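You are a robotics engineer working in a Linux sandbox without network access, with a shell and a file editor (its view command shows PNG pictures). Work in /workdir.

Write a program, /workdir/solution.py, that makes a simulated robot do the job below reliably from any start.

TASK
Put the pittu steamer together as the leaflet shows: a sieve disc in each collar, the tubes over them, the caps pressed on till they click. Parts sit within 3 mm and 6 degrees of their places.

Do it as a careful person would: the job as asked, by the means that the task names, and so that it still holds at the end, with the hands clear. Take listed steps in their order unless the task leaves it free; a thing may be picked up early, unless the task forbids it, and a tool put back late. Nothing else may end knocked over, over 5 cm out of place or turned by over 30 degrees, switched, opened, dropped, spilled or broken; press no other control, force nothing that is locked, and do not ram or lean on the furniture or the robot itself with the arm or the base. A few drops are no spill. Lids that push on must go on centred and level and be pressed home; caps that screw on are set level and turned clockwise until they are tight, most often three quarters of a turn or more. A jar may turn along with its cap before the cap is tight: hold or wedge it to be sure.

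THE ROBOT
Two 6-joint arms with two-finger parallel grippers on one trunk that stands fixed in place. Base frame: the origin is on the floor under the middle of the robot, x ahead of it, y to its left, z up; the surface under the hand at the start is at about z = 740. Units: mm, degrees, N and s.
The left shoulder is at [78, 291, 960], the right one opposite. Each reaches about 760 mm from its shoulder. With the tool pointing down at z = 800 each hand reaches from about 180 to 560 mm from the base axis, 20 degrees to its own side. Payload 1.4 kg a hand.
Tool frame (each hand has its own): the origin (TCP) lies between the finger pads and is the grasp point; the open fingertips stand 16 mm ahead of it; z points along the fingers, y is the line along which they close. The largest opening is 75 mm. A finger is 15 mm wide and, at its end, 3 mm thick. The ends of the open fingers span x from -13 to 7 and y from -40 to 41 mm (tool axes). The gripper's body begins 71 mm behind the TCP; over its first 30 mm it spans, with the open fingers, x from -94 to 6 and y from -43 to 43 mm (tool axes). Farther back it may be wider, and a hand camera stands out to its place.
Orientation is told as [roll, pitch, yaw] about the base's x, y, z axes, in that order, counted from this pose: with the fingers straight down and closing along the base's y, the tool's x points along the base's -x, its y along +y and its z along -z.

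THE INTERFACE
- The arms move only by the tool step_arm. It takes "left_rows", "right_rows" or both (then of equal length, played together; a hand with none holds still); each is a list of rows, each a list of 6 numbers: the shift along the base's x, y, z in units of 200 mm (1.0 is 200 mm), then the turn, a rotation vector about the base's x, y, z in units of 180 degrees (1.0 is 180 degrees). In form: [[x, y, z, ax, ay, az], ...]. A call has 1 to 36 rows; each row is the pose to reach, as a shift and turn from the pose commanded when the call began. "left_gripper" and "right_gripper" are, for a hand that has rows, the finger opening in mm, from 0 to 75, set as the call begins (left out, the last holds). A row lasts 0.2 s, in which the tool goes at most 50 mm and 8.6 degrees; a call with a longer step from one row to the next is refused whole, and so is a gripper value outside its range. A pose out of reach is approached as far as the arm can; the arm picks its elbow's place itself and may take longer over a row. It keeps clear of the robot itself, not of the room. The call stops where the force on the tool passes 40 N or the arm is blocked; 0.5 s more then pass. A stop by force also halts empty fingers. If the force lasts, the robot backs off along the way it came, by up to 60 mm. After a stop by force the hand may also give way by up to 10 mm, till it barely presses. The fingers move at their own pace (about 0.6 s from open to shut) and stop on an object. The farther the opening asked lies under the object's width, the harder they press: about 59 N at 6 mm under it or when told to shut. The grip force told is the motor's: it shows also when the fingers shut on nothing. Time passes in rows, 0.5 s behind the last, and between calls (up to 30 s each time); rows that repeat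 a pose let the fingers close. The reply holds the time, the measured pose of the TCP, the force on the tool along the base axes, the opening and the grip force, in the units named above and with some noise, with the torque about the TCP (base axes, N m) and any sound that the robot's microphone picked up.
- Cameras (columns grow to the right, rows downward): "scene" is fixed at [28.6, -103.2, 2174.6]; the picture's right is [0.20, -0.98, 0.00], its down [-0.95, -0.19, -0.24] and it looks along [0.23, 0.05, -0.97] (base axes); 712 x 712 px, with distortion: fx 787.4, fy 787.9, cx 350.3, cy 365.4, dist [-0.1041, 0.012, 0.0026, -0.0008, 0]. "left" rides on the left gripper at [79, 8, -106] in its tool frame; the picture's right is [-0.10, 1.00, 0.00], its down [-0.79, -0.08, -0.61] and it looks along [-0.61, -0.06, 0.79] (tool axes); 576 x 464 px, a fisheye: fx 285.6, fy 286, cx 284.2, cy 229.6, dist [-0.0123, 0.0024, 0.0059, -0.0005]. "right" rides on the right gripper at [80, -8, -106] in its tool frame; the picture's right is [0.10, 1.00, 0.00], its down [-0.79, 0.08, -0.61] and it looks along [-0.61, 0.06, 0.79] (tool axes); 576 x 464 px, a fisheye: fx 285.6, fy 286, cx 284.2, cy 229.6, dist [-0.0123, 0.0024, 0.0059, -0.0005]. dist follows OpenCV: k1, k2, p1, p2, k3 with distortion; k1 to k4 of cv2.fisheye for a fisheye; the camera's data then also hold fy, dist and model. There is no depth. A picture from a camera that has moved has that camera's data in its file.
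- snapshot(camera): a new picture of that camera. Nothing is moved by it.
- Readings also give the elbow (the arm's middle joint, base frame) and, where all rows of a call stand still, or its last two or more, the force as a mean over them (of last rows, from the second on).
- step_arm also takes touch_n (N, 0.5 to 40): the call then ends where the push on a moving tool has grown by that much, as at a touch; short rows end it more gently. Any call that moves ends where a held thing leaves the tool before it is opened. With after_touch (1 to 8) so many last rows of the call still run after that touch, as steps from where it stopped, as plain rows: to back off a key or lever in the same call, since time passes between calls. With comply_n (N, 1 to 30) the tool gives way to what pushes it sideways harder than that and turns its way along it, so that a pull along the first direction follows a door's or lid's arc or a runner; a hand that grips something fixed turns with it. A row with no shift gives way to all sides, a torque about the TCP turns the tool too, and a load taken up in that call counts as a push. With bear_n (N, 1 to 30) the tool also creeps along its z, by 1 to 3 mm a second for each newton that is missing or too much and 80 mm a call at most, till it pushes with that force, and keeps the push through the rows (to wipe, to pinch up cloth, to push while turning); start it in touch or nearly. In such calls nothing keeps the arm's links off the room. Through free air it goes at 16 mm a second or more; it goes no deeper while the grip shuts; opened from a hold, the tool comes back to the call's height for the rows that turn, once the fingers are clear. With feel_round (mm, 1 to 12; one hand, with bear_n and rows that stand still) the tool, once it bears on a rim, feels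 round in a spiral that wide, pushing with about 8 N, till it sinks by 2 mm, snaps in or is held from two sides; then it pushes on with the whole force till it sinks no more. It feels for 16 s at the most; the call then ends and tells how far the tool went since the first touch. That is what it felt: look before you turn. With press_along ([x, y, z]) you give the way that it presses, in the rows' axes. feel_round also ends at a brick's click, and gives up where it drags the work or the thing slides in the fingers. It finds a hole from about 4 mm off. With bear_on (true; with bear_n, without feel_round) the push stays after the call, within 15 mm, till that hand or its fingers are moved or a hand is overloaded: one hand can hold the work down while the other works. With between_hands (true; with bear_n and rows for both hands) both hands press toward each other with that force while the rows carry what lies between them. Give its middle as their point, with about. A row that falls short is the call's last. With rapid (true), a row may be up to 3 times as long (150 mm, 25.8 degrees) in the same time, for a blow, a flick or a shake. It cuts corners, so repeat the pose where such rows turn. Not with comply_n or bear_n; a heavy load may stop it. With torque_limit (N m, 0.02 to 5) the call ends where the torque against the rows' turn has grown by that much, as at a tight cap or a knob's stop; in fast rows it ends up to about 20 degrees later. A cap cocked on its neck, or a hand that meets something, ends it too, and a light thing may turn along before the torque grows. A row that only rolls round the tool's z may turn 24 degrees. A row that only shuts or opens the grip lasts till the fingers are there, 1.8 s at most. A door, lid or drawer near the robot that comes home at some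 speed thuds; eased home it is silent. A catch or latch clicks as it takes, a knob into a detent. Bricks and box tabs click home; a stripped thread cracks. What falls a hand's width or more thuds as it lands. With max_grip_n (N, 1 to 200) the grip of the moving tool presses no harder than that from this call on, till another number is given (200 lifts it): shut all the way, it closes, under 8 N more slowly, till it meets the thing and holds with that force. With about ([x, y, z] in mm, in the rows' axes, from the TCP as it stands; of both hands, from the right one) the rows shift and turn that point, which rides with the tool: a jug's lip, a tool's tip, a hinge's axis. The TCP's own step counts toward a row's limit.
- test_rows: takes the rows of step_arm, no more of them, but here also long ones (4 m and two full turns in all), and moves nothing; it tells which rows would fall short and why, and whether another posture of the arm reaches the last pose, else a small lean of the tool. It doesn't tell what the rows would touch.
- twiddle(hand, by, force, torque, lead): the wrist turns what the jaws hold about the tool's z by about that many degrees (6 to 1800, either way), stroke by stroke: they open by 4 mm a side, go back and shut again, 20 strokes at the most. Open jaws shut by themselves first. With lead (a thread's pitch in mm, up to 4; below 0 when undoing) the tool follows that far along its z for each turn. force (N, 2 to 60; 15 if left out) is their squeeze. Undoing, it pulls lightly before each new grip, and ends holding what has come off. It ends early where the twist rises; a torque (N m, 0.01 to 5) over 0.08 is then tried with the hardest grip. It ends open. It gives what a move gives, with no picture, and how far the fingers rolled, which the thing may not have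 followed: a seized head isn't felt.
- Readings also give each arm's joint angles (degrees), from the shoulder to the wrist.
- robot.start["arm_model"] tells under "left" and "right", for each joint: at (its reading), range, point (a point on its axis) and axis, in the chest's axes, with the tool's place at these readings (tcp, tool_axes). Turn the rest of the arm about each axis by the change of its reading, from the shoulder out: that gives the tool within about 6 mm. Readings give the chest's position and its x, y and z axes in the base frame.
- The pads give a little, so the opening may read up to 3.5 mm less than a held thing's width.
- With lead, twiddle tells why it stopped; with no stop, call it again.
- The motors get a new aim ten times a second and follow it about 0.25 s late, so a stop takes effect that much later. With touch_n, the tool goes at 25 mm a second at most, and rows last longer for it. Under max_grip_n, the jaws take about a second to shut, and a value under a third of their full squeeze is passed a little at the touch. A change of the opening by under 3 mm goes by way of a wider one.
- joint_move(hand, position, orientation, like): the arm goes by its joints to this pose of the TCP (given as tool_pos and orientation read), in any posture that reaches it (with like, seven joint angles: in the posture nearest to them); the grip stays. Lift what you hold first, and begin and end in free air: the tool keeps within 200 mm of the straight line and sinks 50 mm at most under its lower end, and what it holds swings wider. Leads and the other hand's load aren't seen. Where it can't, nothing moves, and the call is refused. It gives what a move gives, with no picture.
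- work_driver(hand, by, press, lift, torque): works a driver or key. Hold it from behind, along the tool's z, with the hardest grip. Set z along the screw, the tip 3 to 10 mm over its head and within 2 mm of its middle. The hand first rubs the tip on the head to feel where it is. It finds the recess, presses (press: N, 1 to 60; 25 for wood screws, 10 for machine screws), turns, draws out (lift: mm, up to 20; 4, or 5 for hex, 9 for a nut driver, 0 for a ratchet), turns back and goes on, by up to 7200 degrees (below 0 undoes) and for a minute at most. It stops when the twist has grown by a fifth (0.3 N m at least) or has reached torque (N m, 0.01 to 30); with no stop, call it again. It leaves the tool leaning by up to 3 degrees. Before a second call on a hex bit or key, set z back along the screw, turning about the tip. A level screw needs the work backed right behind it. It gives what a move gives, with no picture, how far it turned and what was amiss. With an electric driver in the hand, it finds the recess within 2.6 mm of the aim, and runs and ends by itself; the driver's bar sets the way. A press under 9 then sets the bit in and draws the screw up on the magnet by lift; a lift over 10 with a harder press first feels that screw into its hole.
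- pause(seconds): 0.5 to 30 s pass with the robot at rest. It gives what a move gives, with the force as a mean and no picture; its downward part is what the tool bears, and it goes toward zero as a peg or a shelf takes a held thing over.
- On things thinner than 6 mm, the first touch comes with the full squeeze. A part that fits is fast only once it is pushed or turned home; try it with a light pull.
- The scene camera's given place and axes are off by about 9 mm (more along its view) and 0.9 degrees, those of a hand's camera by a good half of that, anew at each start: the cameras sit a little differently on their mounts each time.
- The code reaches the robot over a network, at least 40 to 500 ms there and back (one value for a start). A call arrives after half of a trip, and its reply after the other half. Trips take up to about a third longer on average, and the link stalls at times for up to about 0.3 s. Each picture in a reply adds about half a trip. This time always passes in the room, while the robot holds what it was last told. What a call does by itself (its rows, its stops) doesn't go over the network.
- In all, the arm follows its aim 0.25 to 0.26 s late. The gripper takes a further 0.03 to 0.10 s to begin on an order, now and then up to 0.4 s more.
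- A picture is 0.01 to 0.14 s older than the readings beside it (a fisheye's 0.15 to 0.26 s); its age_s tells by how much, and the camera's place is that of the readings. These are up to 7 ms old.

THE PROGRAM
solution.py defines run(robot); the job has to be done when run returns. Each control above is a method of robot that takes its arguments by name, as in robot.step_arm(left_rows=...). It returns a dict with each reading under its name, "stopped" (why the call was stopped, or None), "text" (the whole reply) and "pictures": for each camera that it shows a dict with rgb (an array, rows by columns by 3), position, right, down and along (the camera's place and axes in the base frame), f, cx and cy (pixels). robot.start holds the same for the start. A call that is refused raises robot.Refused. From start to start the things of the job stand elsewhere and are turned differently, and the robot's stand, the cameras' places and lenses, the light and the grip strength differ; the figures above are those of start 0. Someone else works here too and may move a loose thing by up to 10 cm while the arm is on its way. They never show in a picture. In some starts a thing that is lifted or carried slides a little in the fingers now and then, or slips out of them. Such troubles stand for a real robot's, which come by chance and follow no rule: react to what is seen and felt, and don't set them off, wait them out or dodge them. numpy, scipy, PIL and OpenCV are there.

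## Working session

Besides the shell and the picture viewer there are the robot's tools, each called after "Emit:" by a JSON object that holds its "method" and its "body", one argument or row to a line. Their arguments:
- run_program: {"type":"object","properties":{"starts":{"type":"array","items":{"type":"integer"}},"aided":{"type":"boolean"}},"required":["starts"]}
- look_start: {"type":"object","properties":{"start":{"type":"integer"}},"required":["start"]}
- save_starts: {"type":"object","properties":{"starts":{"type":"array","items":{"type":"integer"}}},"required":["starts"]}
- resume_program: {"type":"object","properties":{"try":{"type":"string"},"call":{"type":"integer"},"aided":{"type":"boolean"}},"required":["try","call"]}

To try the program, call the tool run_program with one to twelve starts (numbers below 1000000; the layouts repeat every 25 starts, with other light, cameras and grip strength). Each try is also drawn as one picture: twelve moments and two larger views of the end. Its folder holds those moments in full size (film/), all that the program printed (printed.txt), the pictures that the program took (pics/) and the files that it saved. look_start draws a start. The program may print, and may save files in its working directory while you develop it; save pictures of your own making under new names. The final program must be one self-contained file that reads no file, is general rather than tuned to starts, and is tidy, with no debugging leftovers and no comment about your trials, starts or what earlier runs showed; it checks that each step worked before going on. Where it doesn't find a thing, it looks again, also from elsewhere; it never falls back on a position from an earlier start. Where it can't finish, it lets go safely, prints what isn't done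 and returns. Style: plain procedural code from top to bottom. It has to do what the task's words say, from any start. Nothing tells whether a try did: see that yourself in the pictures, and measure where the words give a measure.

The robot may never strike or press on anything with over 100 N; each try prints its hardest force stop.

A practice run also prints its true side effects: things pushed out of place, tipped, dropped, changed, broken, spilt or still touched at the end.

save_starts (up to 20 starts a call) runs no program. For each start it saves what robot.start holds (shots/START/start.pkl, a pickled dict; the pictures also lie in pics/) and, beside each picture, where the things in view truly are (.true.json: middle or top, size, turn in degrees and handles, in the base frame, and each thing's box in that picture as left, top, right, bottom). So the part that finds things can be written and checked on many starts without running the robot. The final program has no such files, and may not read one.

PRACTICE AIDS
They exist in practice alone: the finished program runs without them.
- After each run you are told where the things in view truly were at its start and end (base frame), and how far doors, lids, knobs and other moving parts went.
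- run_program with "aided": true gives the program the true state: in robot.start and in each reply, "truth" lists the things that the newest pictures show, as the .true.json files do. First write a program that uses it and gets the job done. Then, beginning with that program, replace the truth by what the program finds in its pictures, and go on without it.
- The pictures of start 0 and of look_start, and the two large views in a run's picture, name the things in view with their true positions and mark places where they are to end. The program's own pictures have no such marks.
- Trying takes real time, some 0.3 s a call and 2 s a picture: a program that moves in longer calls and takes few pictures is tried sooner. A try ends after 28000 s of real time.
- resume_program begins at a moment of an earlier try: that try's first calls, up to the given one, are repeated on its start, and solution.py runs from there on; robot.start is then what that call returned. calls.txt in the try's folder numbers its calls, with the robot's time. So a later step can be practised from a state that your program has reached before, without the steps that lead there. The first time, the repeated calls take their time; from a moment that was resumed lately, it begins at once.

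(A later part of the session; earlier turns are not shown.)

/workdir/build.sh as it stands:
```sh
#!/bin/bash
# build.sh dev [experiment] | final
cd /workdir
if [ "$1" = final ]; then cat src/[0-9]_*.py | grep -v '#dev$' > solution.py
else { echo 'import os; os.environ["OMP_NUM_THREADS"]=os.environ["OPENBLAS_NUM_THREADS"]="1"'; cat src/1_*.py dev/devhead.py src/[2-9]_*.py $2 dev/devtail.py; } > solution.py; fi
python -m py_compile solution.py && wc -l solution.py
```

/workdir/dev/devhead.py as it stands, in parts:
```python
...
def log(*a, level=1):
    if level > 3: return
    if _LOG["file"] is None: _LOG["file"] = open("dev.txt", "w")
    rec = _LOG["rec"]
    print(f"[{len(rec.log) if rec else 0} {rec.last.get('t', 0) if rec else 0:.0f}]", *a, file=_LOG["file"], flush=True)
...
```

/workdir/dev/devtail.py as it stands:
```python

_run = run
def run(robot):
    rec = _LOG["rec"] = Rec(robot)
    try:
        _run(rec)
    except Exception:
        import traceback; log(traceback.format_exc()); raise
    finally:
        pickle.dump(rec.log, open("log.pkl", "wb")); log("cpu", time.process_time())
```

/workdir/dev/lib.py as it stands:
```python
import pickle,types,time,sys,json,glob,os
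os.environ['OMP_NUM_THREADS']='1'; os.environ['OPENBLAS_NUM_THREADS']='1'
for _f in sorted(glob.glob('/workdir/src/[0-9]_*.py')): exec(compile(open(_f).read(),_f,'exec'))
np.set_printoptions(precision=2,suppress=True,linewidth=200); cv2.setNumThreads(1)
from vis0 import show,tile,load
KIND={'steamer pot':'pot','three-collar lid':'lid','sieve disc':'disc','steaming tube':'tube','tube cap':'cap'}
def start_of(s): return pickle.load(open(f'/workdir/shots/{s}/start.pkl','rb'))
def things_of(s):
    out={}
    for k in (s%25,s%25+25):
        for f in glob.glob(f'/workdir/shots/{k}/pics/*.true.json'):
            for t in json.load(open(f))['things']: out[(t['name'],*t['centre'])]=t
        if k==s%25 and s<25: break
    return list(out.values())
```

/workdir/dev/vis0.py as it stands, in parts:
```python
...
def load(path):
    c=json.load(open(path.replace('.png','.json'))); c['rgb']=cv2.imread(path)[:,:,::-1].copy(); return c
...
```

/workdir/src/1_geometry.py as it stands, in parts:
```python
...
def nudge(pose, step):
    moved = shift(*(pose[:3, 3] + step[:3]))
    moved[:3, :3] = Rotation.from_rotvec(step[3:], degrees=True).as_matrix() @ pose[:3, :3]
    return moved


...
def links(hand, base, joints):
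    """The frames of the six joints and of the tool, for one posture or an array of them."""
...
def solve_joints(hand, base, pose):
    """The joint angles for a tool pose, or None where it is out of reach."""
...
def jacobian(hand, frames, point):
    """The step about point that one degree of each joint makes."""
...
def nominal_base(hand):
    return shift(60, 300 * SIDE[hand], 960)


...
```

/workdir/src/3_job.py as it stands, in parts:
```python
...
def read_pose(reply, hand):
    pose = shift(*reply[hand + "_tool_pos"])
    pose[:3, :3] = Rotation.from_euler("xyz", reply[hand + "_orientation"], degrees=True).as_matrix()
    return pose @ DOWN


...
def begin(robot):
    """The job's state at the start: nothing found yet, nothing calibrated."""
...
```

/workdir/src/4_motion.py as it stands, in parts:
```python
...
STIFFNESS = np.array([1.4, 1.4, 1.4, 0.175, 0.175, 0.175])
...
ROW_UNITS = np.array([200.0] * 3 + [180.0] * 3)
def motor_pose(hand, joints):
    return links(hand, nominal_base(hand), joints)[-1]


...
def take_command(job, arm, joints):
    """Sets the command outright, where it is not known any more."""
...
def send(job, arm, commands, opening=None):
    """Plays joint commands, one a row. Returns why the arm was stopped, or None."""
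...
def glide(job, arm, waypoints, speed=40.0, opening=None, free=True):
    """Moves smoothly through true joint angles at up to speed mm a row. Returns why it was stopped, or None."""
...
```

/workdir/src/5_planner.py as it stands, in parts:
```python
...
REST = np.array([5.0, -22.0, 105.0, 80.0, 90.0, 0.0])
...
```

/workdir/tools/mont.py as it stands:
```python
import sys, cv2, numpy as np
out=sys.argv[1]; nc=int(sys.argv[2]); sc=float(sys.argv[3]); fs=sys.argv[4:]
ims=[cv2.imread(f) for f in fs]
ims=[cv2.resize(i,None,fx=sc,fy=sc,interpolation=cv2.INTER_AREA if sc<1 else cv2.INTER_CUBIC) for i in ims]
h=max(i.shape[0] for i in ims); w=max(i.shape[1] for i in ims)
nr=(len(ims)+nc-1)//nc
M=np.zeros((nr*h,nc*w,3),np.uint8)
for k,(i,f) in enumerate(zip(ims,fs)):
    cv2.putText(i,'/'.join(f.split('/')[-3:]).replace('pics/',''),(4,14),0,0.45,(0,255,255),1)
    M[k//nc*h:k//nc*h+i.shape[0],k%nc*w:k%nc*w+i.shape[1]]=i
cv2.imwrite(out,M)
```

```bash
cd /workdir && awk -F'[][ ]' '$2>=28' runs/010_start17/dev.txt | grep -v "track\|found\|glide\|route\|look pot" | cut -c1-150; ls runs/010_start17/*.jpg | xargs -n 30 basename -a | xargs
```

```text
[28 78]   look lid [572.74 197.46 772.05] tilt 1.2 True 0.81 0.1 | true ([574.0, 196.0], [770.0, 801.0], 1)
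[28 78]   in hand 48.8 [-1.58  0.06 -0.25  0.07 -0.29 -0.42]
[30 85]   look lid [489.05 -82.78 862.8 ] tilt 0.5 True 0.76 0.6 | true ([490.0, -85.0], [860.0, 887.0], 0)
[32 89]   look lid [488.22 -80.97 825.46] tilt 0.2 True 0.79 0.9 | true ([489.0, -82.0], [820.0, 850.0], 1)
[32 89]   settle 0 [ 1.5  -0.75  0.55] 0.56
[33 92]   settle 1 [ 0.94 -0.2   0.2 ] 0.47
[34 94]   settle 2 [ 0.2  -0.28  0.56] 0.47
[34 94]   settled True [ 0.48 -0.46 11.44]
[35 97]   entered [-0.24  0.34  8.56] [ 5.6 -5.7 -0.7]
[36 97]   look lid [488.74 -80.66 822.6 ] tilt 0.4 True 0.8 0.6 | true ([490.0, -81.0], [817.0, 848.0], 1)
[36 97]   entered [-0.3   0.32  8.59] [ 5.6 -5.7 -0.7]
[37 100]   down [ 0.24 -0.17  3.81] [-1.  -1.  -0.7]
[38 103]   push 5 lead [-0.    1.98  1.19  2.36 -0.84  0.61] force [-1.5  2.   0.2] moved [ 0.08  1.31  0.73  1.6  -1.08  0.49] None 
[38 103]   pushed [-1.45 -0.97  2.08] [-1.5  2.   0.2]
[40 105]   look lid [487.08 -81.86 815.84] tilt 0.3 True 0.81 8.6 | true ([489.0, -83.0], [814.0, 841.0], 0)
[40 105]   eased [-1.96 -0.87  1.83] [ 1.6 -0.7 -2.1]
[43 111]   look lid [487.3  -81.02 813.85] tilt 0.2 True 0.85 11.1 | true ([489.0, -83.0], [814.0, 840.0], 0)
[43 111]   left [-8.85  4.06 -0.15]
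[43 111] PLAN disc {'cost': np.float64(13.3), 'arm': 'left', 'part': None, 'seat': None, 'lean': 26, 'side': 0, 'pick_yaw': np.float64(-12.3), 'place_
[45 121]   look disc [441.27 216.61 740.  ] tilt 0.0 True 0.75 5.7 | true ([442.0, 216.0], [740.0, 762.0], 0)
[47 125]   look disc [441.32 216.73 740.  ] tilt 0.0 True 0.66 3.4 | true ([442.0, 216.0], [740.0, 762.0], 0)
[47 125]   settle 0 [1.78 0.32 3.18] 0.5
[48 128]   settle 1 [ 0.62 -0.06  1.53] 0.19
[49 130]   gripped 10.5 51.9 [-1.52 -0.31 -1.04]
[51 134]   look disc [440.35 216.88 778.97] tilt 1.2 True 0.81 1.0 | true ([442.0, 216.0], [780.0, 802.0], 0)
[51 134]   in hand 10.5 [-0.83 -0.13 -0.1   0.05  0.77  0.2 ]
[53 141]   look disc [488.4  -27.27 874.74] tilt 0.5 True 0.78 1.6 | true ([488.0, -29.0], [874.0, 896.0], 1)
[53 141]   look lid [487.96 -81.17 813.89] tilt 0.2 True 0.85 0.9 | true ([489.0, -83.0], [814.0, 840.0], 0)
[55 145]   look disc [488.7  -28.99 843.03] tilt 0.4 True 0.76 5.7 | true ([490.0, -29.0], [843.0, 865.0], 0)
[55 145]   look lid [487.61 -81.57 813.93] tilt 0.2 True 0.81 12.9 | true ([489.0, -83.0], [814.0, 840.0], 0)
[55 145]   settle 0 [ 0.67 -1.12  0.47] 0.48
[56 148]   settle 1 [-0.43 -0.34  0.16] 0.39
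[56 148]   settled True [ 1.13 -0.25  8.34]
[57 151]   entered [ 2.05 -0.8   5.  ] [-7.3  4.9 -1.9]
[58 151]   look disc [491.03 -30.4  839.16] tilt 0.5 True 0.77 0.8 | true ([492.0, -31.0], [840.0, 862.0], 0)
[58 151]   look lid [487.59 -81.58 813.94] tilt 0.2 True 0.82 2.2 | true ([489.0, -83.0], [814.0, 840.0], 0)
[58 151]   entered [ 2.2  -0.88  4.81] [-7.3  4.9 -1.9]
[59 155]   down [ 3.49 -1.94  4.68] [-1.9  0.9  1.7]
[60 158]   push 5 lead [-0.    1.88  1.17  2.18  0.28 -0.08] force [-0.6  0.6  4.4] moved [ 0.03  0.23 -0.11  0.29  0.12  0.03] None 
[60 158]   pushed [ 3.07 -2.03  3.69] [-0.6  0.6  4.4]
[62 159]   look disc [492.28 -31.29 837.87] tilt 0.7 True 0.81 0.8 | true ([493.0, -32.0], [840.0, 863.0], 1)
[62 159]   look lid [487.57 -81.53 813.9 ] tilt 0.2 True 0.81 7.2 | true ([489.0, -83.0], [814.0, 840.0], 0)
[62 159]   eased [ 3.66 -1.88  4.2 ] [-6.6  4.9 -2. ]
[65 165]   look lid [487.58 -81.76 813.9 ] tilt 0.2 True 0.84 5.4 | true ([489.0, -83.0], [814.0, 840.0], 0)
[65 165]   look disc [489.62 -30.24 834.27] tilt 0.1 True 0.66 2.2 | true ([490.0, -31.0], [835.0, 857.0], 0)
[65 165]   left [ 0.72 -0.51  0.06]
[65 165] PLAN disc {'cost': np.float64(13.5), 'arm': 'left', 'part': None, 'seat': None, 'lean': 26, 'side': 0, 'pick_yaw': np.float64(2.0), 'place_ya
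[67 175]   look disc [428.17 313.14 740.  ] tilt 0.0 True 0.77 2.0 | true ([429.0, 312.0], [740.0, 762.0], 0)
[69 179]   look disc [428.22 313.29 740.  ] tilt 0.0 True 0.67 4.5 | true ([429.0, 312.0], [740.0, 762.0], 0)
[69 179]   settle 0 [1.49 0.21 2.68] 0.43
[70 182]   settle 1 [-0.84 -0.17 -1.07] 0.3
[71 184]   gripped 10.2 52.2 [ 1.41 -0.35  0.5 ]
[73 188]   look disc [429.15 314.19 779.97] tilt 0.1 True 0.78 0.9 | true ([430.0, 312.0], [781.0, 803.0], 0)
[73 188]   in hand 10.2 [ 2.19 -0.07  1.47 -0.07  0.39 -0.03]
[76 198]   look disc [ 439.23 -107.55  875.61] tilt 0.9 True 0.69 1.5 | true ([442.0, -108.0], [874.0, 897.0], 1)
[76 198]   look lid [487.45 -82.1  813.8 ] tilt 0.3 True 0.76 16.3 | true ([489.0, -83.0], [814.0, 840.0], 0)
[78 202]   look disc [ 442.01 -107.14  846.58] tilt 0.8 True 0.56 1.7 | true ([445.0, -108.0], [845.0, 868.0], 1)
[78 202]   look lid [487.33 -82.33 813.7 ] tilt 0.3 True 0.82 16.9 | true ([489.0, -83.0], [814.0, 840.0], 0)
[78 202]   settle 0 [ 0.17 -0.45 -3.46] 0.46
[79 205]   settle 1 [-1.99  0.55 -0.49] 0.22
[80 207]   settle 2 [ 0.39 -1.32  0.5 ] 0.49
[81 209]   settle 3 [ 1.53 -0.18  0.12] 0.62
[82 212]   settle 4 [ 0.77  0.46 -0.54] 0.41
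[83 214]   settle 5 [-0.25 -0.28 -0.73] 0.24
[83 214]   settled True [ 0.82 -0.41  9.23]
[84 216]   entered [0.38 0.19 2.22] [-8.6  7.9 -3.1]
[85 216]   look disc [ 441.88 -106.68  836.48] tilt 0.4 True 0.81 1.3 | true ([444.0, -108.0], [836.0, 859.0], 2)
[85 216]   look lid [487.33 -82.36 813.7 ] tilt 0.3 True 0.85 1.1 | true ([489.0, -83.0], [814.0, 840.0], 0)
[85 216]   entered [0.33 0.33 2.19] [-8.6  7.9 -3.1]
[86 220]   down [0.54 0.29 1.49] [-5.7  6.  -0.1]
[87 223]   push 5 lead [-0.    1.93  1.14  1.91  0.19 -0.06] force [-3.8  3.9  3.9] moved [ 0.14  0.2  -0.06  0.26  0.08 -0.05] None 
[87 223]   pushed [-0.05 -0.05  0.82] [-3.8  3.9  3.9]
[89 224]   look disc [ 443.4  -108.76  840.84] tilt 0.4 True 0.65 3.5 | true ([446.0, -110.0], [842.0, 865.0], 1)
[89 224]   look lid [487.34 -82.32 813.68] tilt 0.3 True 0.83 6.3 | true ([489.0, -83.0], [814.0, 840.0], 0)
[89 224]   eased [ 2.21 -1.81  7.36] [-7.   7.1 -1.6]
[92 231]   look lid [487.53 -82.61 813.73] tilt 0.3 True 0.73 5.4 | true ([489.0, -83.0], [814.0, 840.0], 0)
[92 231]   look disc [ 442.74 -107.97  834.38] tilt 0.1 True 0.54 5.3 | true ([445.0, -109.0], [834.0, 865.0], 10)
[92 231]   left [ 1.06 -0.76  0.18]
[92 231] PLAN tube {'cost': np.float64(45.6), 'arm': 'left', 'part': None, 'seat': None, 'lean': 45, 'side': 0, 'pick_yaw': np.float64(-64.6), 'place_
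[93 237] pick failed
[93 237] cpu 26.468308015
o022.jpg o024.jpg o028.jpg o030.jpg o032.jpg o036.jpg o040.jpg o043.jpg o045.jpg o047.jpg o051.jpg o053.jpg o055.jpg o058.jpg o062.jpg o065.jpg o067.jpg o069.jpg o073.jpg o076.jpg o078.jpg o085.jpg o089.jpg o092.jpg
```

```bash
cd /workdir/dev && cat > t11.py <<'E'
from lib import *
def note_reads(r,hand):
    q=solve_joints(hand,nominal_base(hand),read_pose(r,hand)); l=np.delete(r[hand+'_joint angles'],2)
    return l if q is None or abs(q-l).max()>.5 else q
def calls(run):
    L=pickle.load(open(f'/workdir/runs/{run}/log.pkl','rb')); cmd={}; last={}
    for i,(n,k,r) in enumerate(L):
        if n=='joint_move': h=k['hand']; cmd[h]=np.delete(k['like'],2); last[h]=note_reads(r,h)
        if n=='step_arm':
            h='left' if 'left_rows' in k else 'right'; o=motor_pose(h,cmd[h])
            C=np.array([solve_joints(h,nominal_base(h),nudge(o,np.array(row)*ROW_UNITS)) for row in k[h+'_rows']])
            q=note_reads(r,h); yield i+1,h,cmd[h],C,last[h],q,r
            cmd[h]=C[-1]; last[h]=q
if __name__=='__main__':
    for i,h,c0,C,q0,q,r in calls(sys.argv[1]):
        if int(sys.argv[2])<=i<=int(sys.argv[3]): print(i,len(C),'moved',(q-q0).round(2),'peak lead',(C[-2]-q).round(2),'end lead',(C[-1]-q).round(2))
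E
python t11.py 010_start13 29 68; echo; python t11.py 010_start17 74 92
```

```text
29 29 moved [ 40.7 -10.7   0.5   8.4   3.8  11.8] peak lead [ 0.5 -3.6  0.4 -1.8 -0.   1.1] end lead [-0.  -2.1 -0.7 -0.4 -1.   0.2]
31 11 moved [-0.1  0.1  5.3 -6.2 -0.6 -0.3] peak lead [ 0.4  0.1  0.6 -1.9 -1.8 -0.6] end lead [ 0.  -1.4 -0.5 -0.5 -0.8  0.3]
33 6 moved [-0.  -0.1  1.4 -1.6  0.4  0.1] peak lead [-0.1 -3.4  0.1 -1.6  0.1  0.1] end lead [-0.1 -1.7 -1.1 -0.2 -0.8  0.1]
34 6 moved [-0.   0.  -0.3  0.5  0.  -0. ] peak lead [-0.  -3.5 -2.1  0.9 -0.9  0.3] end lead [-0.  -1.7 -1.  -0.5 -0.9  0.3]
35 6 moved [ 0.  -0.  -1.   0.   0.   0.2] peak lead [ 0.5 -3.5 -1.2 -2.  -0.9  1.1] end lead [ 0.  -1.8 -0.1 -0.7 -0.9  0.2]
36 6 moved [-0.   0.   1.  -0.3 -0.  -0. ] peak lead [-0.  -1.7  0.3 -1.8 -0.9  0.3] end lead [-0.  -1.7 -0.7 -0.4 -0.9  0.3]
37 6 moved [-0.1 -0.1  0.1  0.2  0.  -0.1] peak lead [ 0.  -3.6 -1.8  0.9 -0.9  0.3] end lead [ 0.  -1.8 -0.9 -0.5 -0.9  0.3]
38 6 moved [ 0.1  0.1 -0.6  0.2 -0.   0. ] peak lead [ 0.6 -1.8 -1.4 -0.6 -0.9  0.2] end lead [ 0.  -1.8 -0.4 -0.6 -0.9  0.2]
39 8 moved [-0.   0.2  0.2 -0.1  0.  -0. ] peak lead [ 0.   0.8 -0.8 -0.3 -0.9  0.2] end lead [ 0.  -1.  -0.8 -0.3 -0.9  0.2]
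41 11 moved [-0.1  0.1  1.1 -1.4 -0.1  0. ] peak lead [ 0.1  0.7  1.  -2.8 -0.7  0.3] end lead [ 0.1 -1.1  0.1 -1.4 -0.8  0.2]
42 10 moved [ 0.1 -0.   0.1  0.   0.2 -0.1] peak lead [-0.1 -0.   0.4  0.5  0.5 -0.2] end lead [-0.1 -0.   0.4  0.5  0.5 -0.2]
43 3 moved [-0.  -0.  -0.2  0.1 -0.2  0.1] peak lead [ 0.  -1.7 -0.4 -0.6 -0.7  0.2] end lead [ 0.  -1.7 -0.4 -0.6 -0.7  0.2]
45 4 moved [ 0.  -0.   0.2 -0.1  0.1  0. ] peak lead [-0.  -0.7 -0.1  0.3 -0.1 -0.1] end lead [-0.  -0.7 -0.1  0.3 -0.1 -0.1]
46 12 moved [-0.1 -1.7 -7.5  9.7  0.  -0.1] peak lead [-0.3 -2.6 -1.   1.1 -0.1 -0.4] end lead [-0.  -0.8 -0.1 -0.3  0.  -0. ]
48 33 moved [-43.4 -24.1  59.9 -36.8   2.3   5.8] peak lead [-0.6 -1.7  0.8 -1.3  0.8  0.9] end lead [-0.1  0.1 -0.2 -0.  -0.2 -0. ]
50 13 moved [-0.4  7.4  2.6 -9.3 -0.5 -0.5] peak lead [-0.5  1.3  0.8 -1.1 -0.9 -0.7] end lead [ 0.1 -0.4 -0.1  0.1  0.1  0.2]
52 4 moved [ 0.   0.  -0.1  0.   0.   0. ] peak lead [-0.  -0.4 -0.1  0.  -0.   0. ] end lead [-0.  -0.4 -0.1  0.  -0.   0. ]
53 12 moved [ 0.1 -6.6 -2.6  9.3  0.   0. ] peak lead [-0.  -2.1 -0.9  0.8  0.   0.1] end lead [-0.1 -0.5  0.1 -0.4 -0.   0.1]
55 34 moved [ 43.8  23.  -60.6  36.6  -0.9   1.1] peak lead [ 0.4  1.4 -1.1 -0.5 -0.6  0.5] end lead [-0.1 -0.2 -0.2  0.7  0.2 -0.3]
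57 11 moved [-0.4  0.2  6.5 -5.8  0.3 -0.9] peak lead [-0.4  1.5  0.5 -1.1  1.1 -0.5] end lead [-0.  -0.2 -0.4 -0.1  0.2  0.3]
59 7 moved [ 0.7 -0.3  1.5 -1.9  0.2  0.8] peak lead [ 0.5 -2.6  0.9 -1.4  0.9  0.8] end lead [-0.  -0.9  0.  -0.3 -0.   0.1]
60 6 moved [ 0.1  0.  -0.1  0.1 -0.2  0. ] peak lead [-0.1 -3.   1.2 -1.6 -1.1  0.1] end lead [-0.1 -1.1  0.3 -0.5 -0.1  0.1]
61 6 moved [-0.4 -0.9  0.4 -0.2 -0.  -0. ] peak lead [-0.6 -2.5  1.  -1.7 -1.2  0.1] end lead [-0.1 -0.5  0.  -0.5 -0.2  0.1]
62 6 moved [ 0.   0.4 -0.  -0.5 -0.2  0. ] peak lead [-0.1  1.3  0.  -1.3 -1.1  0. ] end lead [-0.1 -0.6  0.  -0.1 -0.1  0. ]
63 6 moved [ 0.  -0.1  0.1  0.5  0.4 -0.1] peak lead [-0.1 -0.6 -0.1  0.9  1.1  0.1] end lead [-0.1 -0.6 -0.1 -0.3  0.1  0.1]
64 6 moved [ 0.  -0.  -0.1 -0.3  0.   0.1] peak lead [-0.1 -0.6  0.1 -1.4  1.3 -0. ] end lead [-0.1 -0.6  0.1 -0.2  0.2 -0. ]
65 8 moved [-0.   0.5  0.1 -0.1 -0.  -0. ] peak lead [-0.   1.6 -0.  -0.1  0.1  0.1] end lead [-0.  -0.3 -0.  -0.1  0.1  0.1]
67 9 moved [ 0.   0.2  0.7 -0.9  0.   0. ] peak lead [ 0.1  1.5  1.4 -2.   0.1  0.1] end lead [ 0.  -0.5  0.5 -0.8  0.1  0.1]
68 10 moved [-0.   0.1  0.1 -0.1 -0.  -0. ] peak lead [-0.   1.   1.   1.1  0.3  0. ] end lead [-0.   1.   1.   1.1  0.3  0. ]

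74 36 moved [ 49.3  34.3 -81.7  47.4  -1.    0.8] peak lead [ 0.4  1.5 -1.3  0.9 -0.   0.6] end lead [ 0.4  1.5 -1.3  0.9 -0.   0.6]
75 3 moved [-0.2  0.  -0.1  0.  -0.1 -0.1] peak lead [ 0.6  1.5 -1.2  0.9  0.   0.7] end lead [-0.  -0.2  0.  -0.6  0.2 -0.3]
77 11 moved [ 0.2  0.5  5.6 -6.   0.8 -0.4] peak lead [ 0.7  1.9  0.6 -1.4  1.2 -0.9] end lead [ 0.1  0.1 -0.5  0.   0.2 -0.1]
79 6 moved [ 0.1  0.8 -0.9 -0.   0.4 -0.1] peak lead [ 0.8  1.4 -0.8 -1.6  1.2 -0. ] end lead [ 0.1 -0.4  0.3 -0.3  0.1 -0. ]
80 6 moved [ 0.   0.  -0.   0.8 -0.4  0. ] peak lead [ 0.1 -0.2 -0.   0.9 -1.2 -0.1] end lead [ 0.1 -0.2 -0.  -0.5 -0.1 -0.1]
81 6 moved [ 0.1 -0.   0.  -0.1 -0.3  0.1] peak lead [-0.  -0.2 -0.1 -1.9 -1.  -0.1] end lead [-0.  -0.2 -0.1 -0.6  0.1 -0.1]
82 6 moved [ 0.1  0.1 -0.3  0.1  0.5 -0.1] peak lead [ 0.  -0.3  0.2 -2.2  1.2 -0. ] end lead [ 0.  -0.3  0.2 -0.8  0.2 -0. ]
83 6 moved [-0.  -0.   0.1 -0.1  0.3  0.1] peak lead [ 0.1 -0.2 -0.2 -0.5  1.1 -0.2] end lead [ 0.1 -0.2 -0.2 -0.5  0.  -0.2]
84 8 moved [-0.1  0.9 -0.3  0.  -0.1 -0.1] peak lead [ 0.2  1.4  0.3 -0.6  0.1  0. ] end lead [ 0.2 -0.4  0.3 -0.6  0.1  0. ]
86 8 moved [ 0.1  0.1  0.  -0.2  0.   0.1] peak lead [ 0.1  1.   2.  -3.   0.1 -0.1] end lead [ 0.  -0.2  1.1 -1.6  0.  -0.1]
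87 10 moved [ 0.1  0.1 -0.1  0.2  0.1 -0.1] peak lead [-0.1  1.6  1.2  1.1  0.2 -0.1] end lead [-0.1  1.6  1.2  1.1  0.2 -0.1]
88 3 moved [-0.  -0.1 -1.2  0.6  0.1  0.1] peak lead [ 0.1 -0.1  1.1 -1.2  0.  -0.2] end lead [ 0.1 -0.1  1.1 -1.2  0.  -0.2]
90 4 moved [-0.  -0.1  0.1 -0.1  0.  -0. ] peak lead [ 0.1 -0.1 -0.1 -0.4  0.1 -0.1] end lead [ 0.1 -0.1 -0.1 -0.4  0.1 -0.1]
91 15 moved [ -0.2   1.9 -13.3  10.5  -0.1  -0. ] peak lead [-0.6  1.8 -0.5  1.4 -0.3 -0.8] end lead [-0.1  0.1  0.5 -0.1  0.  -0.2]
```

```bash
cd /workdir && python - <<'E'
import pickle
L=pickle.load(open('runs/010_start17/log.pkl','rb'))
for i in (85,86,87,89):
    n,k,r=L[i]; print(i+1,n,r['stopped'],r['t'],r['left_tool_pos'],r['left_orientation'],r['left_ft_force'],r['left_wrist_torque'],r['left_joint angles'],r['left_gripper_width'], [x for x in r if not x.startswith(('left_','right_'))])
    print([[round(v*200,2) for v in row[:3]]+[round(v*180,2) for v in row[3:]] for row in k['left_rows']][-2:])
E
python tools/mont.py view/a.png 2 0.6 runs/010_start17/o032.jpg runs/010_start17/o078.jpg runs/010_start17/o089.jpg runs/010_start17/o092.jpg
```

```text
86 step_arm None 219.7 [441.0, -107.9, 865.4] [-2.6, -25.6, -44.3] [-5.7, 6.0, -0.1] [-0.05, -0.16, 0.03] [46.3, 57.0, 0.0, 47.4, 49.9, 88.3, 1.8] 10.2 ['stopped', 'text', 't', "left joints allow a turn about the tool's z of", 'chest position', 'chest axes', 'truth', 'pictures']
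[[0.89, -0.23, -20.22, 0.39, 0.4, 0.03], [1.64, -0.19, -5.09, -0.16, -0.12, -0.0]]
87 step_arm None 222.6 [439.8, -108.3, 864.6] [-2.5, -25.4, -44.5] [-3.8, 3.9, 3.9] [-0.14, -0.13, -0.02] [46.4, 57.1, 0.0, 47.4, 50.0, 88.3, 1.8] 10.2 ['stopped', 'text', 't', "left joints allow a turn about the tool's z of", 'chest position', 'chest axes', 'truth', 'pictures']
[[-10.89, 11.61, -21.23, 3.7, 3.24, 0.02], [-10.89, 11.61, -21.23, 3.7, 3.24, 0.02]]
88 step_arm None 224.3 [441.7, -110.0, 871.8] [-2.5, -26.1, -44.4] [-7.0, 7.1, -1.6] [-0.04, 0.03, -0.03] [46.4, 57.0, 0.0, 46.1, 50.7, 88.3, 1.8] 10.2 ['stopped', 'text', 't', "left joints allow a turn about the tool's z of", 'chest position', 'chest axes', 'truth', 'pictures']
[[9.6, -12.61, 25.24, -3.54, -3.2, -0.18], [9.6, -12.61, 25.24, -3.54, -3.2, -0.18]]
90 step_arm None 227.0 [441.9, -110.1, 872.3] [-2.5, -26.2, -44.4] [-5.0, 5.3, -1.3] [-0.05, 0.01, -0.02] [46.4, 56.9, 0.0, 46.1, 50.7, 88.4, 1.8] 30.4 ['stopped', 'text', 't', "left joints allow a turn about the tool's z of", 'chest position', 'chest axes', 'truth', 'pictures']
[[1.47, -1.22, 6.16, -0.34, -0.37, 0.1], [1.47, -1.22, 6.16, -0.34, -0.37, 0.1]]
```

View /workdir/view/a.png

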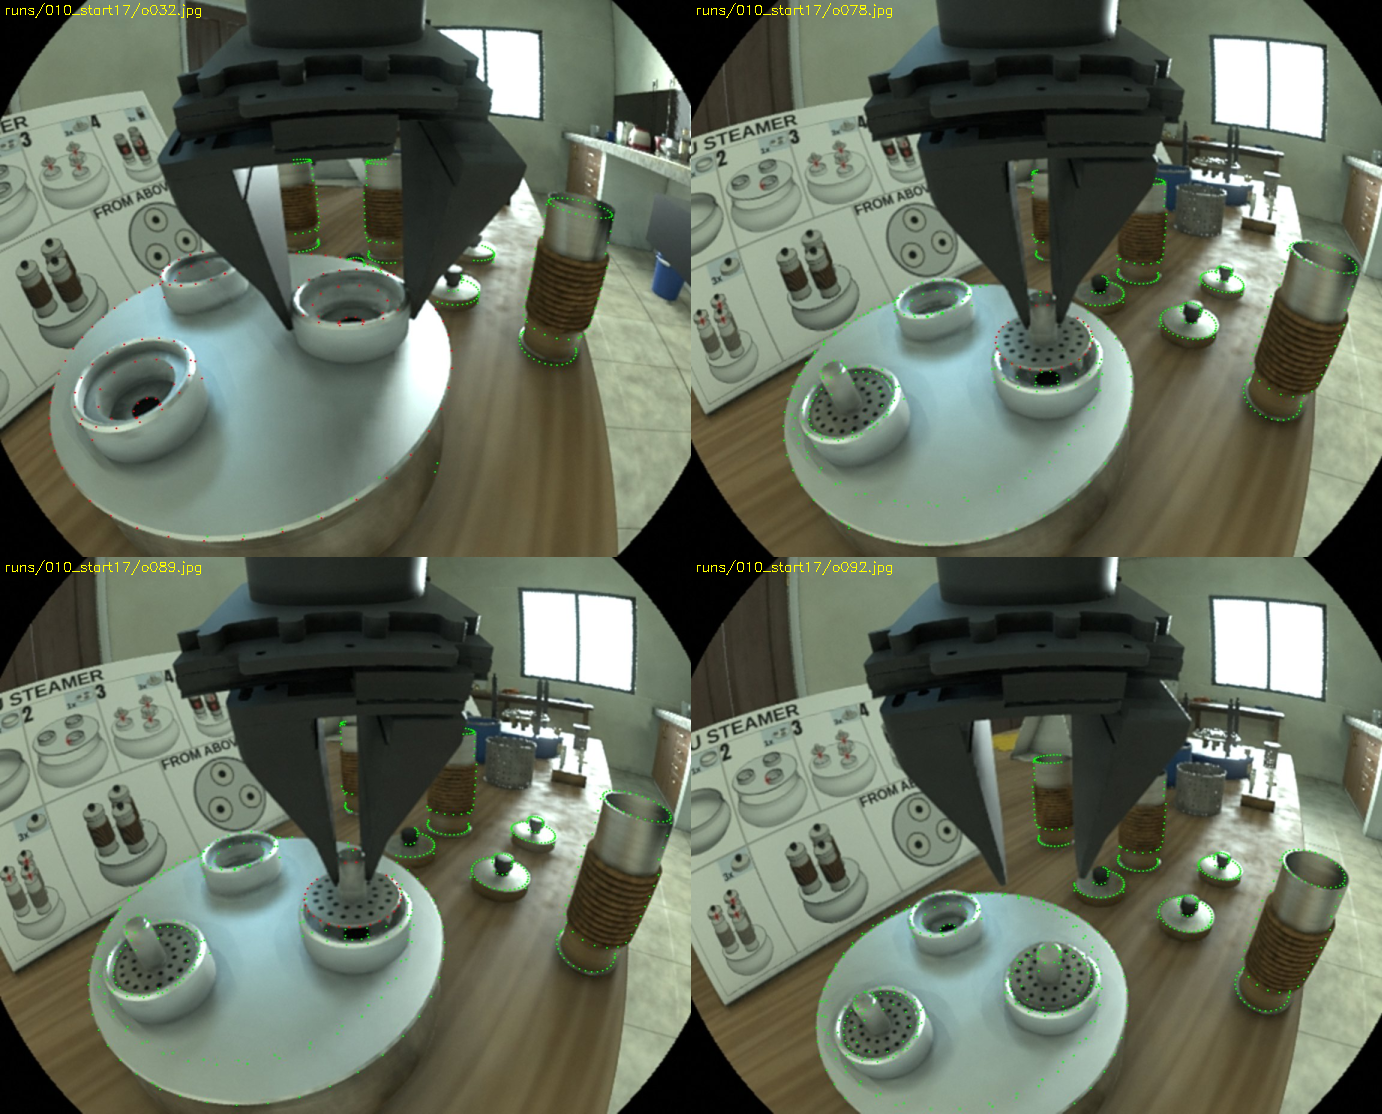

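```bash
cd /workdir/dev && cat > t12.py <<'E'
from t11 import *
for i,h,c0,C,q0,q,r in calls(sys.argv[1]):
    if h!='left': continue
    fr=links(h,nominal_base(h),q); J=jacobian(h,fr,fr[-1][:3,3])
    tau=-(np.degrees(J[:3]).T@np.array(r[h+'_ft_force'])/1000+J[3:].T@np.array(r[h+'_wrist_torque']))
    lead=tau/STIFFNESS
    print(i,len(C),'q',q[1:4].round(0),'lead',(C[-1]-q).round(1),'implied-lead',(lead-(C[-1]-q)).round(1))
E
python t12.py 010_start17
```

```text
7 17 q [ 5. 95. 71.] lead [ 0.3 -0.7  0.1 -0.   0.   0. ] implied-lead [-0.3  0.6  0.1  2.1 -0.  -0.2]
9 15 q [  6. 101.  59.] lead [-0.  -0.4  0.1 -0.3  0.   0.2] implied-lead [-0.4  0.2 -0.4 -0.7  1.8 -0.5]
11 16 q [15. 89. 46.] lead [ 0.   0.4 -0.7 -0.  -0.1  0.1] implied-lead [ 0.1 -0.3  0.9  0.8 -0.3  0. ]
13 21 q [-23. 105.  80.] lead [-0.3  0.4  0.1 -0.1 -0.4 -0.5] implied-lead [ 0.  -0.4 -0.7 -3.8  2.5 -0.7]
21 32 q [46. 78. 30.] lead [ 0.1  0.2  0.3 -0.3 -0.   0.2] implied-lead [-0.1  0.4  0.7  5.3 -0.   0.1]
23 12 q [51. 82. 22.] lead [ 0.   0.4 -0.4 -0.1 -0.1  0.1] implied-lead [-0.2 -0.7 -0.6 -5.5  0.7 -0.4]
25 6 q [51. 82. 22.] lead [ 0.   0.2 -0.1 -0.5  0.   0. ] implied-lead [ 0.1  0.3  0.9  3.7 -0.3  0.1]
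26 4 q [51. 82. 22.] lead [ 0.1  0.2 -0.2 -0.2 -0.1  0. ] implied-lead [-0.2  0.3  0.6  1.5 -0.2  0.3]
27 11 q [48. 79. 29.] lead [-0.  -2.4 -0.7 -1.5  0.3 -0.4] implied-lead [-0.1  0.7 -0.   2.4  0.4 -0.1]
29 25 q [56. 43. 55.] lead [-0.  -1.2 -0.4 -1.7  0.6 -0.5] implied-lead [ -0.2  -1.5  -2.8 -17.8   0.5  -0.9]
31 13 q [56. 52. 47.] lead [-0.1 -1.3 -1.2 -1.2  0.6 -0.4] implied-lead [-0.1 -0.2  0.2 -2.   0.5 -0.1]
33 6 q [56. 51. 47.] lead [-0.2 -1.4 -0.6 -2.   0.4 -0.4] implied-lead [-0.  -0.3 -0.5 -1.4  0.6 -0.2]
34 6 q [56. 51. 47.] lead [-0.  -1.2 -1.1 -1.6  0.4 -0.5] implied-lead [ 0.2 -0.3  0.1 -1.6  0.   0. ]
35 8 q [56. 52. 47.] lead [-0.  -0.8 -1.  -1.5  0.6 -0.3] implied-lead [ 0.1  1.   2.2 11.2 -0.4  0.6]
37 10 q [56. 52. 46.] lead [ 0.1 -1.   0.2 -2.7  0.6 -0.4] implied-lead [-0.6  0.8 -0.3  2.8  1.  -0.3]
38 10 q [56. 53. 46.] lead [-0.1  0.6  0.3  0.6  0.2  0.1] implied-lead [ 0.1 -0.7 -0.7 -3.7  0.6 -0.2]
39 3 q [56. 53. 46.] lead [-0.1 -1.1 -1.  -1.5  0.4 -0.4] implied-lead [ 0.3  0.3  0.8  2.4 -0.4  0.3]
41 4 q [56. 52. 46.] lead [ 0.  -0.3  0.1 -0.4 -0.  -0.1] implied-lead [ 0.3  0.6  0.1  1.4 -1.   0.5]
42 13 q [56. 42. 56.] lead [-0.   0.2 -0.2 -0.2 -0.1 -0. ] implied-lead [ -0.6  -1.8  -2.  -14.3   1.5  -0.9]
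44 35 q [ 24. 119.  10.] lead [-0.2 -0.1 -0.  -0.2  0.1  0. ] implied-lead [ 0.4 -0.1 -0.   0.2 -0.2  0.2]
46 12 q [ 31. 122.   1.] lead [ 0.1 -0.5  0.  -0.3  0.2 -0.1] implied-lead [-0.   0.2 -0.5 -1.5 -0.3 -0.1]
48 6 q [ 31. 122.   1.] lead [-0.2 -0.5 -0.  -0.1  0.  -0.2] implied-lead [ 0.3  0.3 -0.2 -1.  -0.2 -0.1]
49 4 q [ 31. 122.   1.] lead [-0.2 -0.3 -0.2  0.  -0.1 -0.2] implied-lead [ 0.1  0.4  0.3  0.2  0.6 -0.1]
50 12 q [ 24. 119.  10.] lead [-0.3 -0.4  0.  -0.6 -0.  -0.1] implied-lead [ 0.7  0.1  0.1  2.2 -1.5  0.5]
52 29 q [47. 59. 47.] lead [ 0.   0.3 -1.1  0.1  0.1  0. ] implied-lead [ -0.3  -1.9  -1.1 -13.3   0.5  -0.3]
54 10 q [49. 62. 42.] lead [-0.2 -0.  -0.8 -0.1  0.   0.1] implied-lead [ 0.  -1.1 -0.4 -5.   0.3  0.2]
56 6 q [49. 62. 42.] lead [-0.  -0.2 -0.4 -0.3 -0.1  0.1] implied-lead [-0.  -0.3 -0.5 -4.9  0.1 -0.1]
57 8 q [50. 61. 42.] lead [-0.1  0.  -0.1 -0.3 -0.  -0.1] implied-lead [ -0.1  -1.3  -2.  -11.9   0.7  -0.2]
59 9 q [50. 62. 42.] lead [-0.   0.2  0.5 -1.2  0.1  0. ] implied-lead [-0.1  0.3 -0.5 -0.9 -0.2 -0.1]
60 10 q [50. 61. 42.] lead [-0.1  1.6  0.7  1.8  0.2 -0.1] implied-lead [ 0.1  0.   0.2 -0.5 -0.3  0.2]
61 3 q [50. 61. 42.] lead [-0.   0.  -0.6 -0.1 -0.   0. ] implied-lead [ -0.   -1.2  -1.3 -11.   -0.1  -0.1]
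63 4 q [50. 61. 42.] lead [-0.   0.1 -0.6 -0.   0.   0. ] implied-lead [-0.  -0.1  0.3 -2.7 -0.1 -0.1]
64 12 q [49. 54. 50.] lead [-0.1 -0.3 -0.7  0.2 -0.  -0.1] implied-lead [ 0.2  1.3  2.7 13.4  0.  -0.4]
66 35 q [ 20. 125.   8.] lead [-0.  -0.  -0.1  0.2 -0.2 -0. ] implied-lead [-0.1 -0.1  0.1  0.2  0.5  0.2]
68 13 q [ 28. 127.  -1.] lead [ 0.2 -0.5 -0.2 -0.   0.   0. ] implied-lead [-0.3  0.1 -0.3 -1.9  0.2 -0.1]
70 6 q [ 27. 127.  -1.] lead [-0.2 -0.1 -0.4  0.2 -0.1  0.1] implied-lead [ 0.2  0.   0.4 -0.3  0.1 -0.2]
71 4 q [ 27. 127.  -1.] lead [ 0.  -0.2 -0.3  0.  -0.1 -0.1] implied-lead [-0.1  0.2  0.4  0.2  0.1 -0.2]
72 13 q [ 20. 125.   8.] lead [ 0.1 -0.2 -0.2 -0.2  0.   0.1] implied-lead [ 0.  -0.4 -0.4 -1.2 -0.3 -0.1]
74 36 q [55. 43. 55.] lead [ 0.4  1.5 -1.3  0.9 -0.   0.6] implied-lead [ -0.2  -3.6  -2.  -24.4  -0.4   0.3]
75 3 q [55. 43. 55.] lead [-0.  -0.2  0.  -0.6  0.3 -0.3] implied-lead [-0.3 -0.3 -0.8 -4.9  0.6  0. ]
77 11 q [55. 49. 49.] lead [ 0.1  0.1 -0.5  0.   0.2 -0.1] implied-lead [  0.   -2.3  -2.2 -16.3  -0.5   0.2]
79 6 q [56. 48. 49.] lead [ 0.1 -0.4  0.3 -0.3  0.2 -0. ] implied-lead [ 0.   1.2  1.   8.8 -0.7 -0.1]
80 6 q [56. 48. 50.] lead [ 0.1 -0.2 -0.  -0.5 -0.1 -0.1] implied-lead [ -0.2  -1.8  -2.5 -14.6   0.3   0.2]
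81 6 q [56. 48. 50.] lead [-0.  -0.2 -0.1 -0.6  0.1 -0.1] implied-lead [ -0.   -1.1  -1.9 -12.3   0.2   0.1]
82 6 q [56. 48. 50.] lead [ 0.  -0.3  0.2 -0.8  0.2 -0. ] implied-lead [-0.   0.1 -0.3  0.7 -0.1  0. ]
83 6 q [56. 48. 50.] lead [ 0.1 -0.2 -0.2 -0.5  0.  -0.2] implied-lead [ 0.  -0.3 -0.7 -5.8 -0.4  0.2]
84 8 q [57. 47. 50.] lead [ 0.2 -0.4  0.3 -0.6  0.1  0. ] implied-lead [ -0.6  -1.6  -2.9 -15.9   0.9   0. ]
86 8 q [57. 47. 50.] lead [ 0.  -0.2  1.  -1.6  0.  -0.1] implied-lead [-0.  -0.3 -2.4 -8.7 -0.4  0.2]
87 10 q [57. 47. 50.] lead [-0.1  1.6  1.2  1.1  0.2 -0.1] implied-lead [ 0.  -0.3 -1.1 -6.   0.1  0.2]
88 3 q [57. 46. 51.] lead [ 0.1 -0.1  1.1 -1.2  0.  -0.2] implied-lead [ -0.2  -1.2  -3.2 -12.7   0.6   0.2]
90 4 q [57. 46. 51.] lead [ 0.1 -0.1 -0.1 -0.4  0.1 -0.1] implied-lead [-0.1 -0.9 -1.4 -9.7  0.2  0.1]
91 15 q [59. 33. 61.] lead [-0.1  0.1  0.5 -0.1  0.  -0.2] implied-lead [-0.1  0.5  0.2  5.1  0.4  0. ]
93 20 q [50. 50. 38.] lead [  3.1  -1.5  12.8 -16.    0.6   0.1] implied-lead [-2.7  2.9 -9.9 36.7 -2.4  0.5]
```

```bash
cd /workdir && cat > dev/x3.py <<'E'


def run(robot):
    job = begin(robot); arm = job["arms"]["left"]
    for a in job["arms"].values(): take_command(job, a, REST)
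    def go(tag, c, n=3):
        q = arm["read"].copy(); send(job, arm, c if isinstance(c, list) else [c] * n); log(tag, "moved", arm["read"] - q, "lead", arm["command"] - arm["read"])
    for P in ([30, 47, 47, 55, 88, 2.],):
        P = np.array(P); glide(job, arm, [P - (0, 4, 0, 0, 0, 0)]); glide(job, arm, [P]); base = arm["read"].copy()
        for k in range(3): go("noop", base)
        for k in range(4):
            go("in", base + (0, 1.2, .5, .8, 0, 0)); go("out", base)
        for j, step, n in ((1, .2, 16), (3, .15, 16)):
            e = np.eye(6)[j]; base = arm["read"].copy()
            for k in range(4, n): go(f"stair{j}", base + e * step * k, 2)
            base = arm["read"].copy()
            for k in range(4, n): go(f"stair{j}", base - e * step * k, 2)
            go("ease", arm["read"].copy())
        for k in range(3):
            for rows in (1, 4, 12):
                for s in (1, -1):
                    c0 = arm["command"].copy(); c1 = c0 + s * np.array([0, 4.5, 0, 0, 0, 0])
                    go(f"ramp{rows}", list(np.linspace(c0, c1, rows + 1)[1:]) + [c1] * 3)
E
./build.sh dev dev/x3.py
```

```text
1327 solution.py
```

Emit:
{"method": "run_program", "body": {
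  "starts": [17]
}}

```text
start 17: the program ran to its end; ended at 145 s after 83 calls; force stops 0; side effects: none; picture: runs/011_start17/film.png
truly, at the start (base frame, mm): steamer pot middle [489.0, -82.0, 781.0], turned -96.0 degrees; three-collar lid middle [577.0, 195.0, 753.0], turned -89.0 degrees; sieve disc middle [442.0, 216.0, 751.0], turned 108.0 degrees; steaming tube middle [515.0, -396.0, 802.0], turned -168.0 degrees; sieve disc middle [334.0, 237.0, 751.0], turned -63.0 degrees; steaming tube middle [649.0, -395.0, 802.0], turned -74.0 degrees; sieve disc middle [429.0, 312.0, 751.0], turned -17.0 degrees; steaming tube middle [321.0, -250.0, 802.0], turned 154.0 degrees; tube cap middle [420.0, -305.0, 755.0], turned 85.0 degrees; tube cap middle [527.0, -309.0, 755.0], turned 178.0 degrees; tube cap middle [406.0, -418.0, 755.0], turned -70.0 degrees; stove wick middle [360.0, -724.0, 774.0], turned -90.0 degrees; stove wick middle [400.0, -724.0, 774.0], turned -90.0 degrees; wide pierced sleeve middle [495.0, -645.0, 778.0], turned -90.0 degrees; stove wick middle [360.0, -760.0, 774.0], turned -90.0 degrees; stove wick middle [400.0, -760.0, 774.0], turned -90.0 degrees
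truly, at the end (base frame, mm): steamer pot middle [489.0, -82.0, 781.0], turned -96.0 degrees; three-collar lid middle [577.0, 195.0, 753.0], turned -89.0 degrees; sieve disc middle [442.0, 216.0, 751.0], turned 108.0 degrees; steaming tube middle [515.0, -396.0, 802.0], turned -168.0 degrees; sieve disc middle [334.0, 237.0, 751.0], turned -63.0 degrees; steaming tube middle [649.0, -395.0, 802.0], turned -74.0 degrees; sieve disc middle [429.0, 312.0, 751.0], turned -17.0 degrees; steaming tube middle [321.0, -250.0, 802.0], turned 154.0 degrees; tube cap middle [420.0, -305.0, 755.0], turned 85.0 degrees; tube cap middle [527.0, -309.0, 755.0], turned 178.0 degrees; tube cap middle [406.0, -418.0, 755.0], turned -70.0 degrees; leaflet middle [809.0, -112.0, 873.0], turned -90.0 degrees
```

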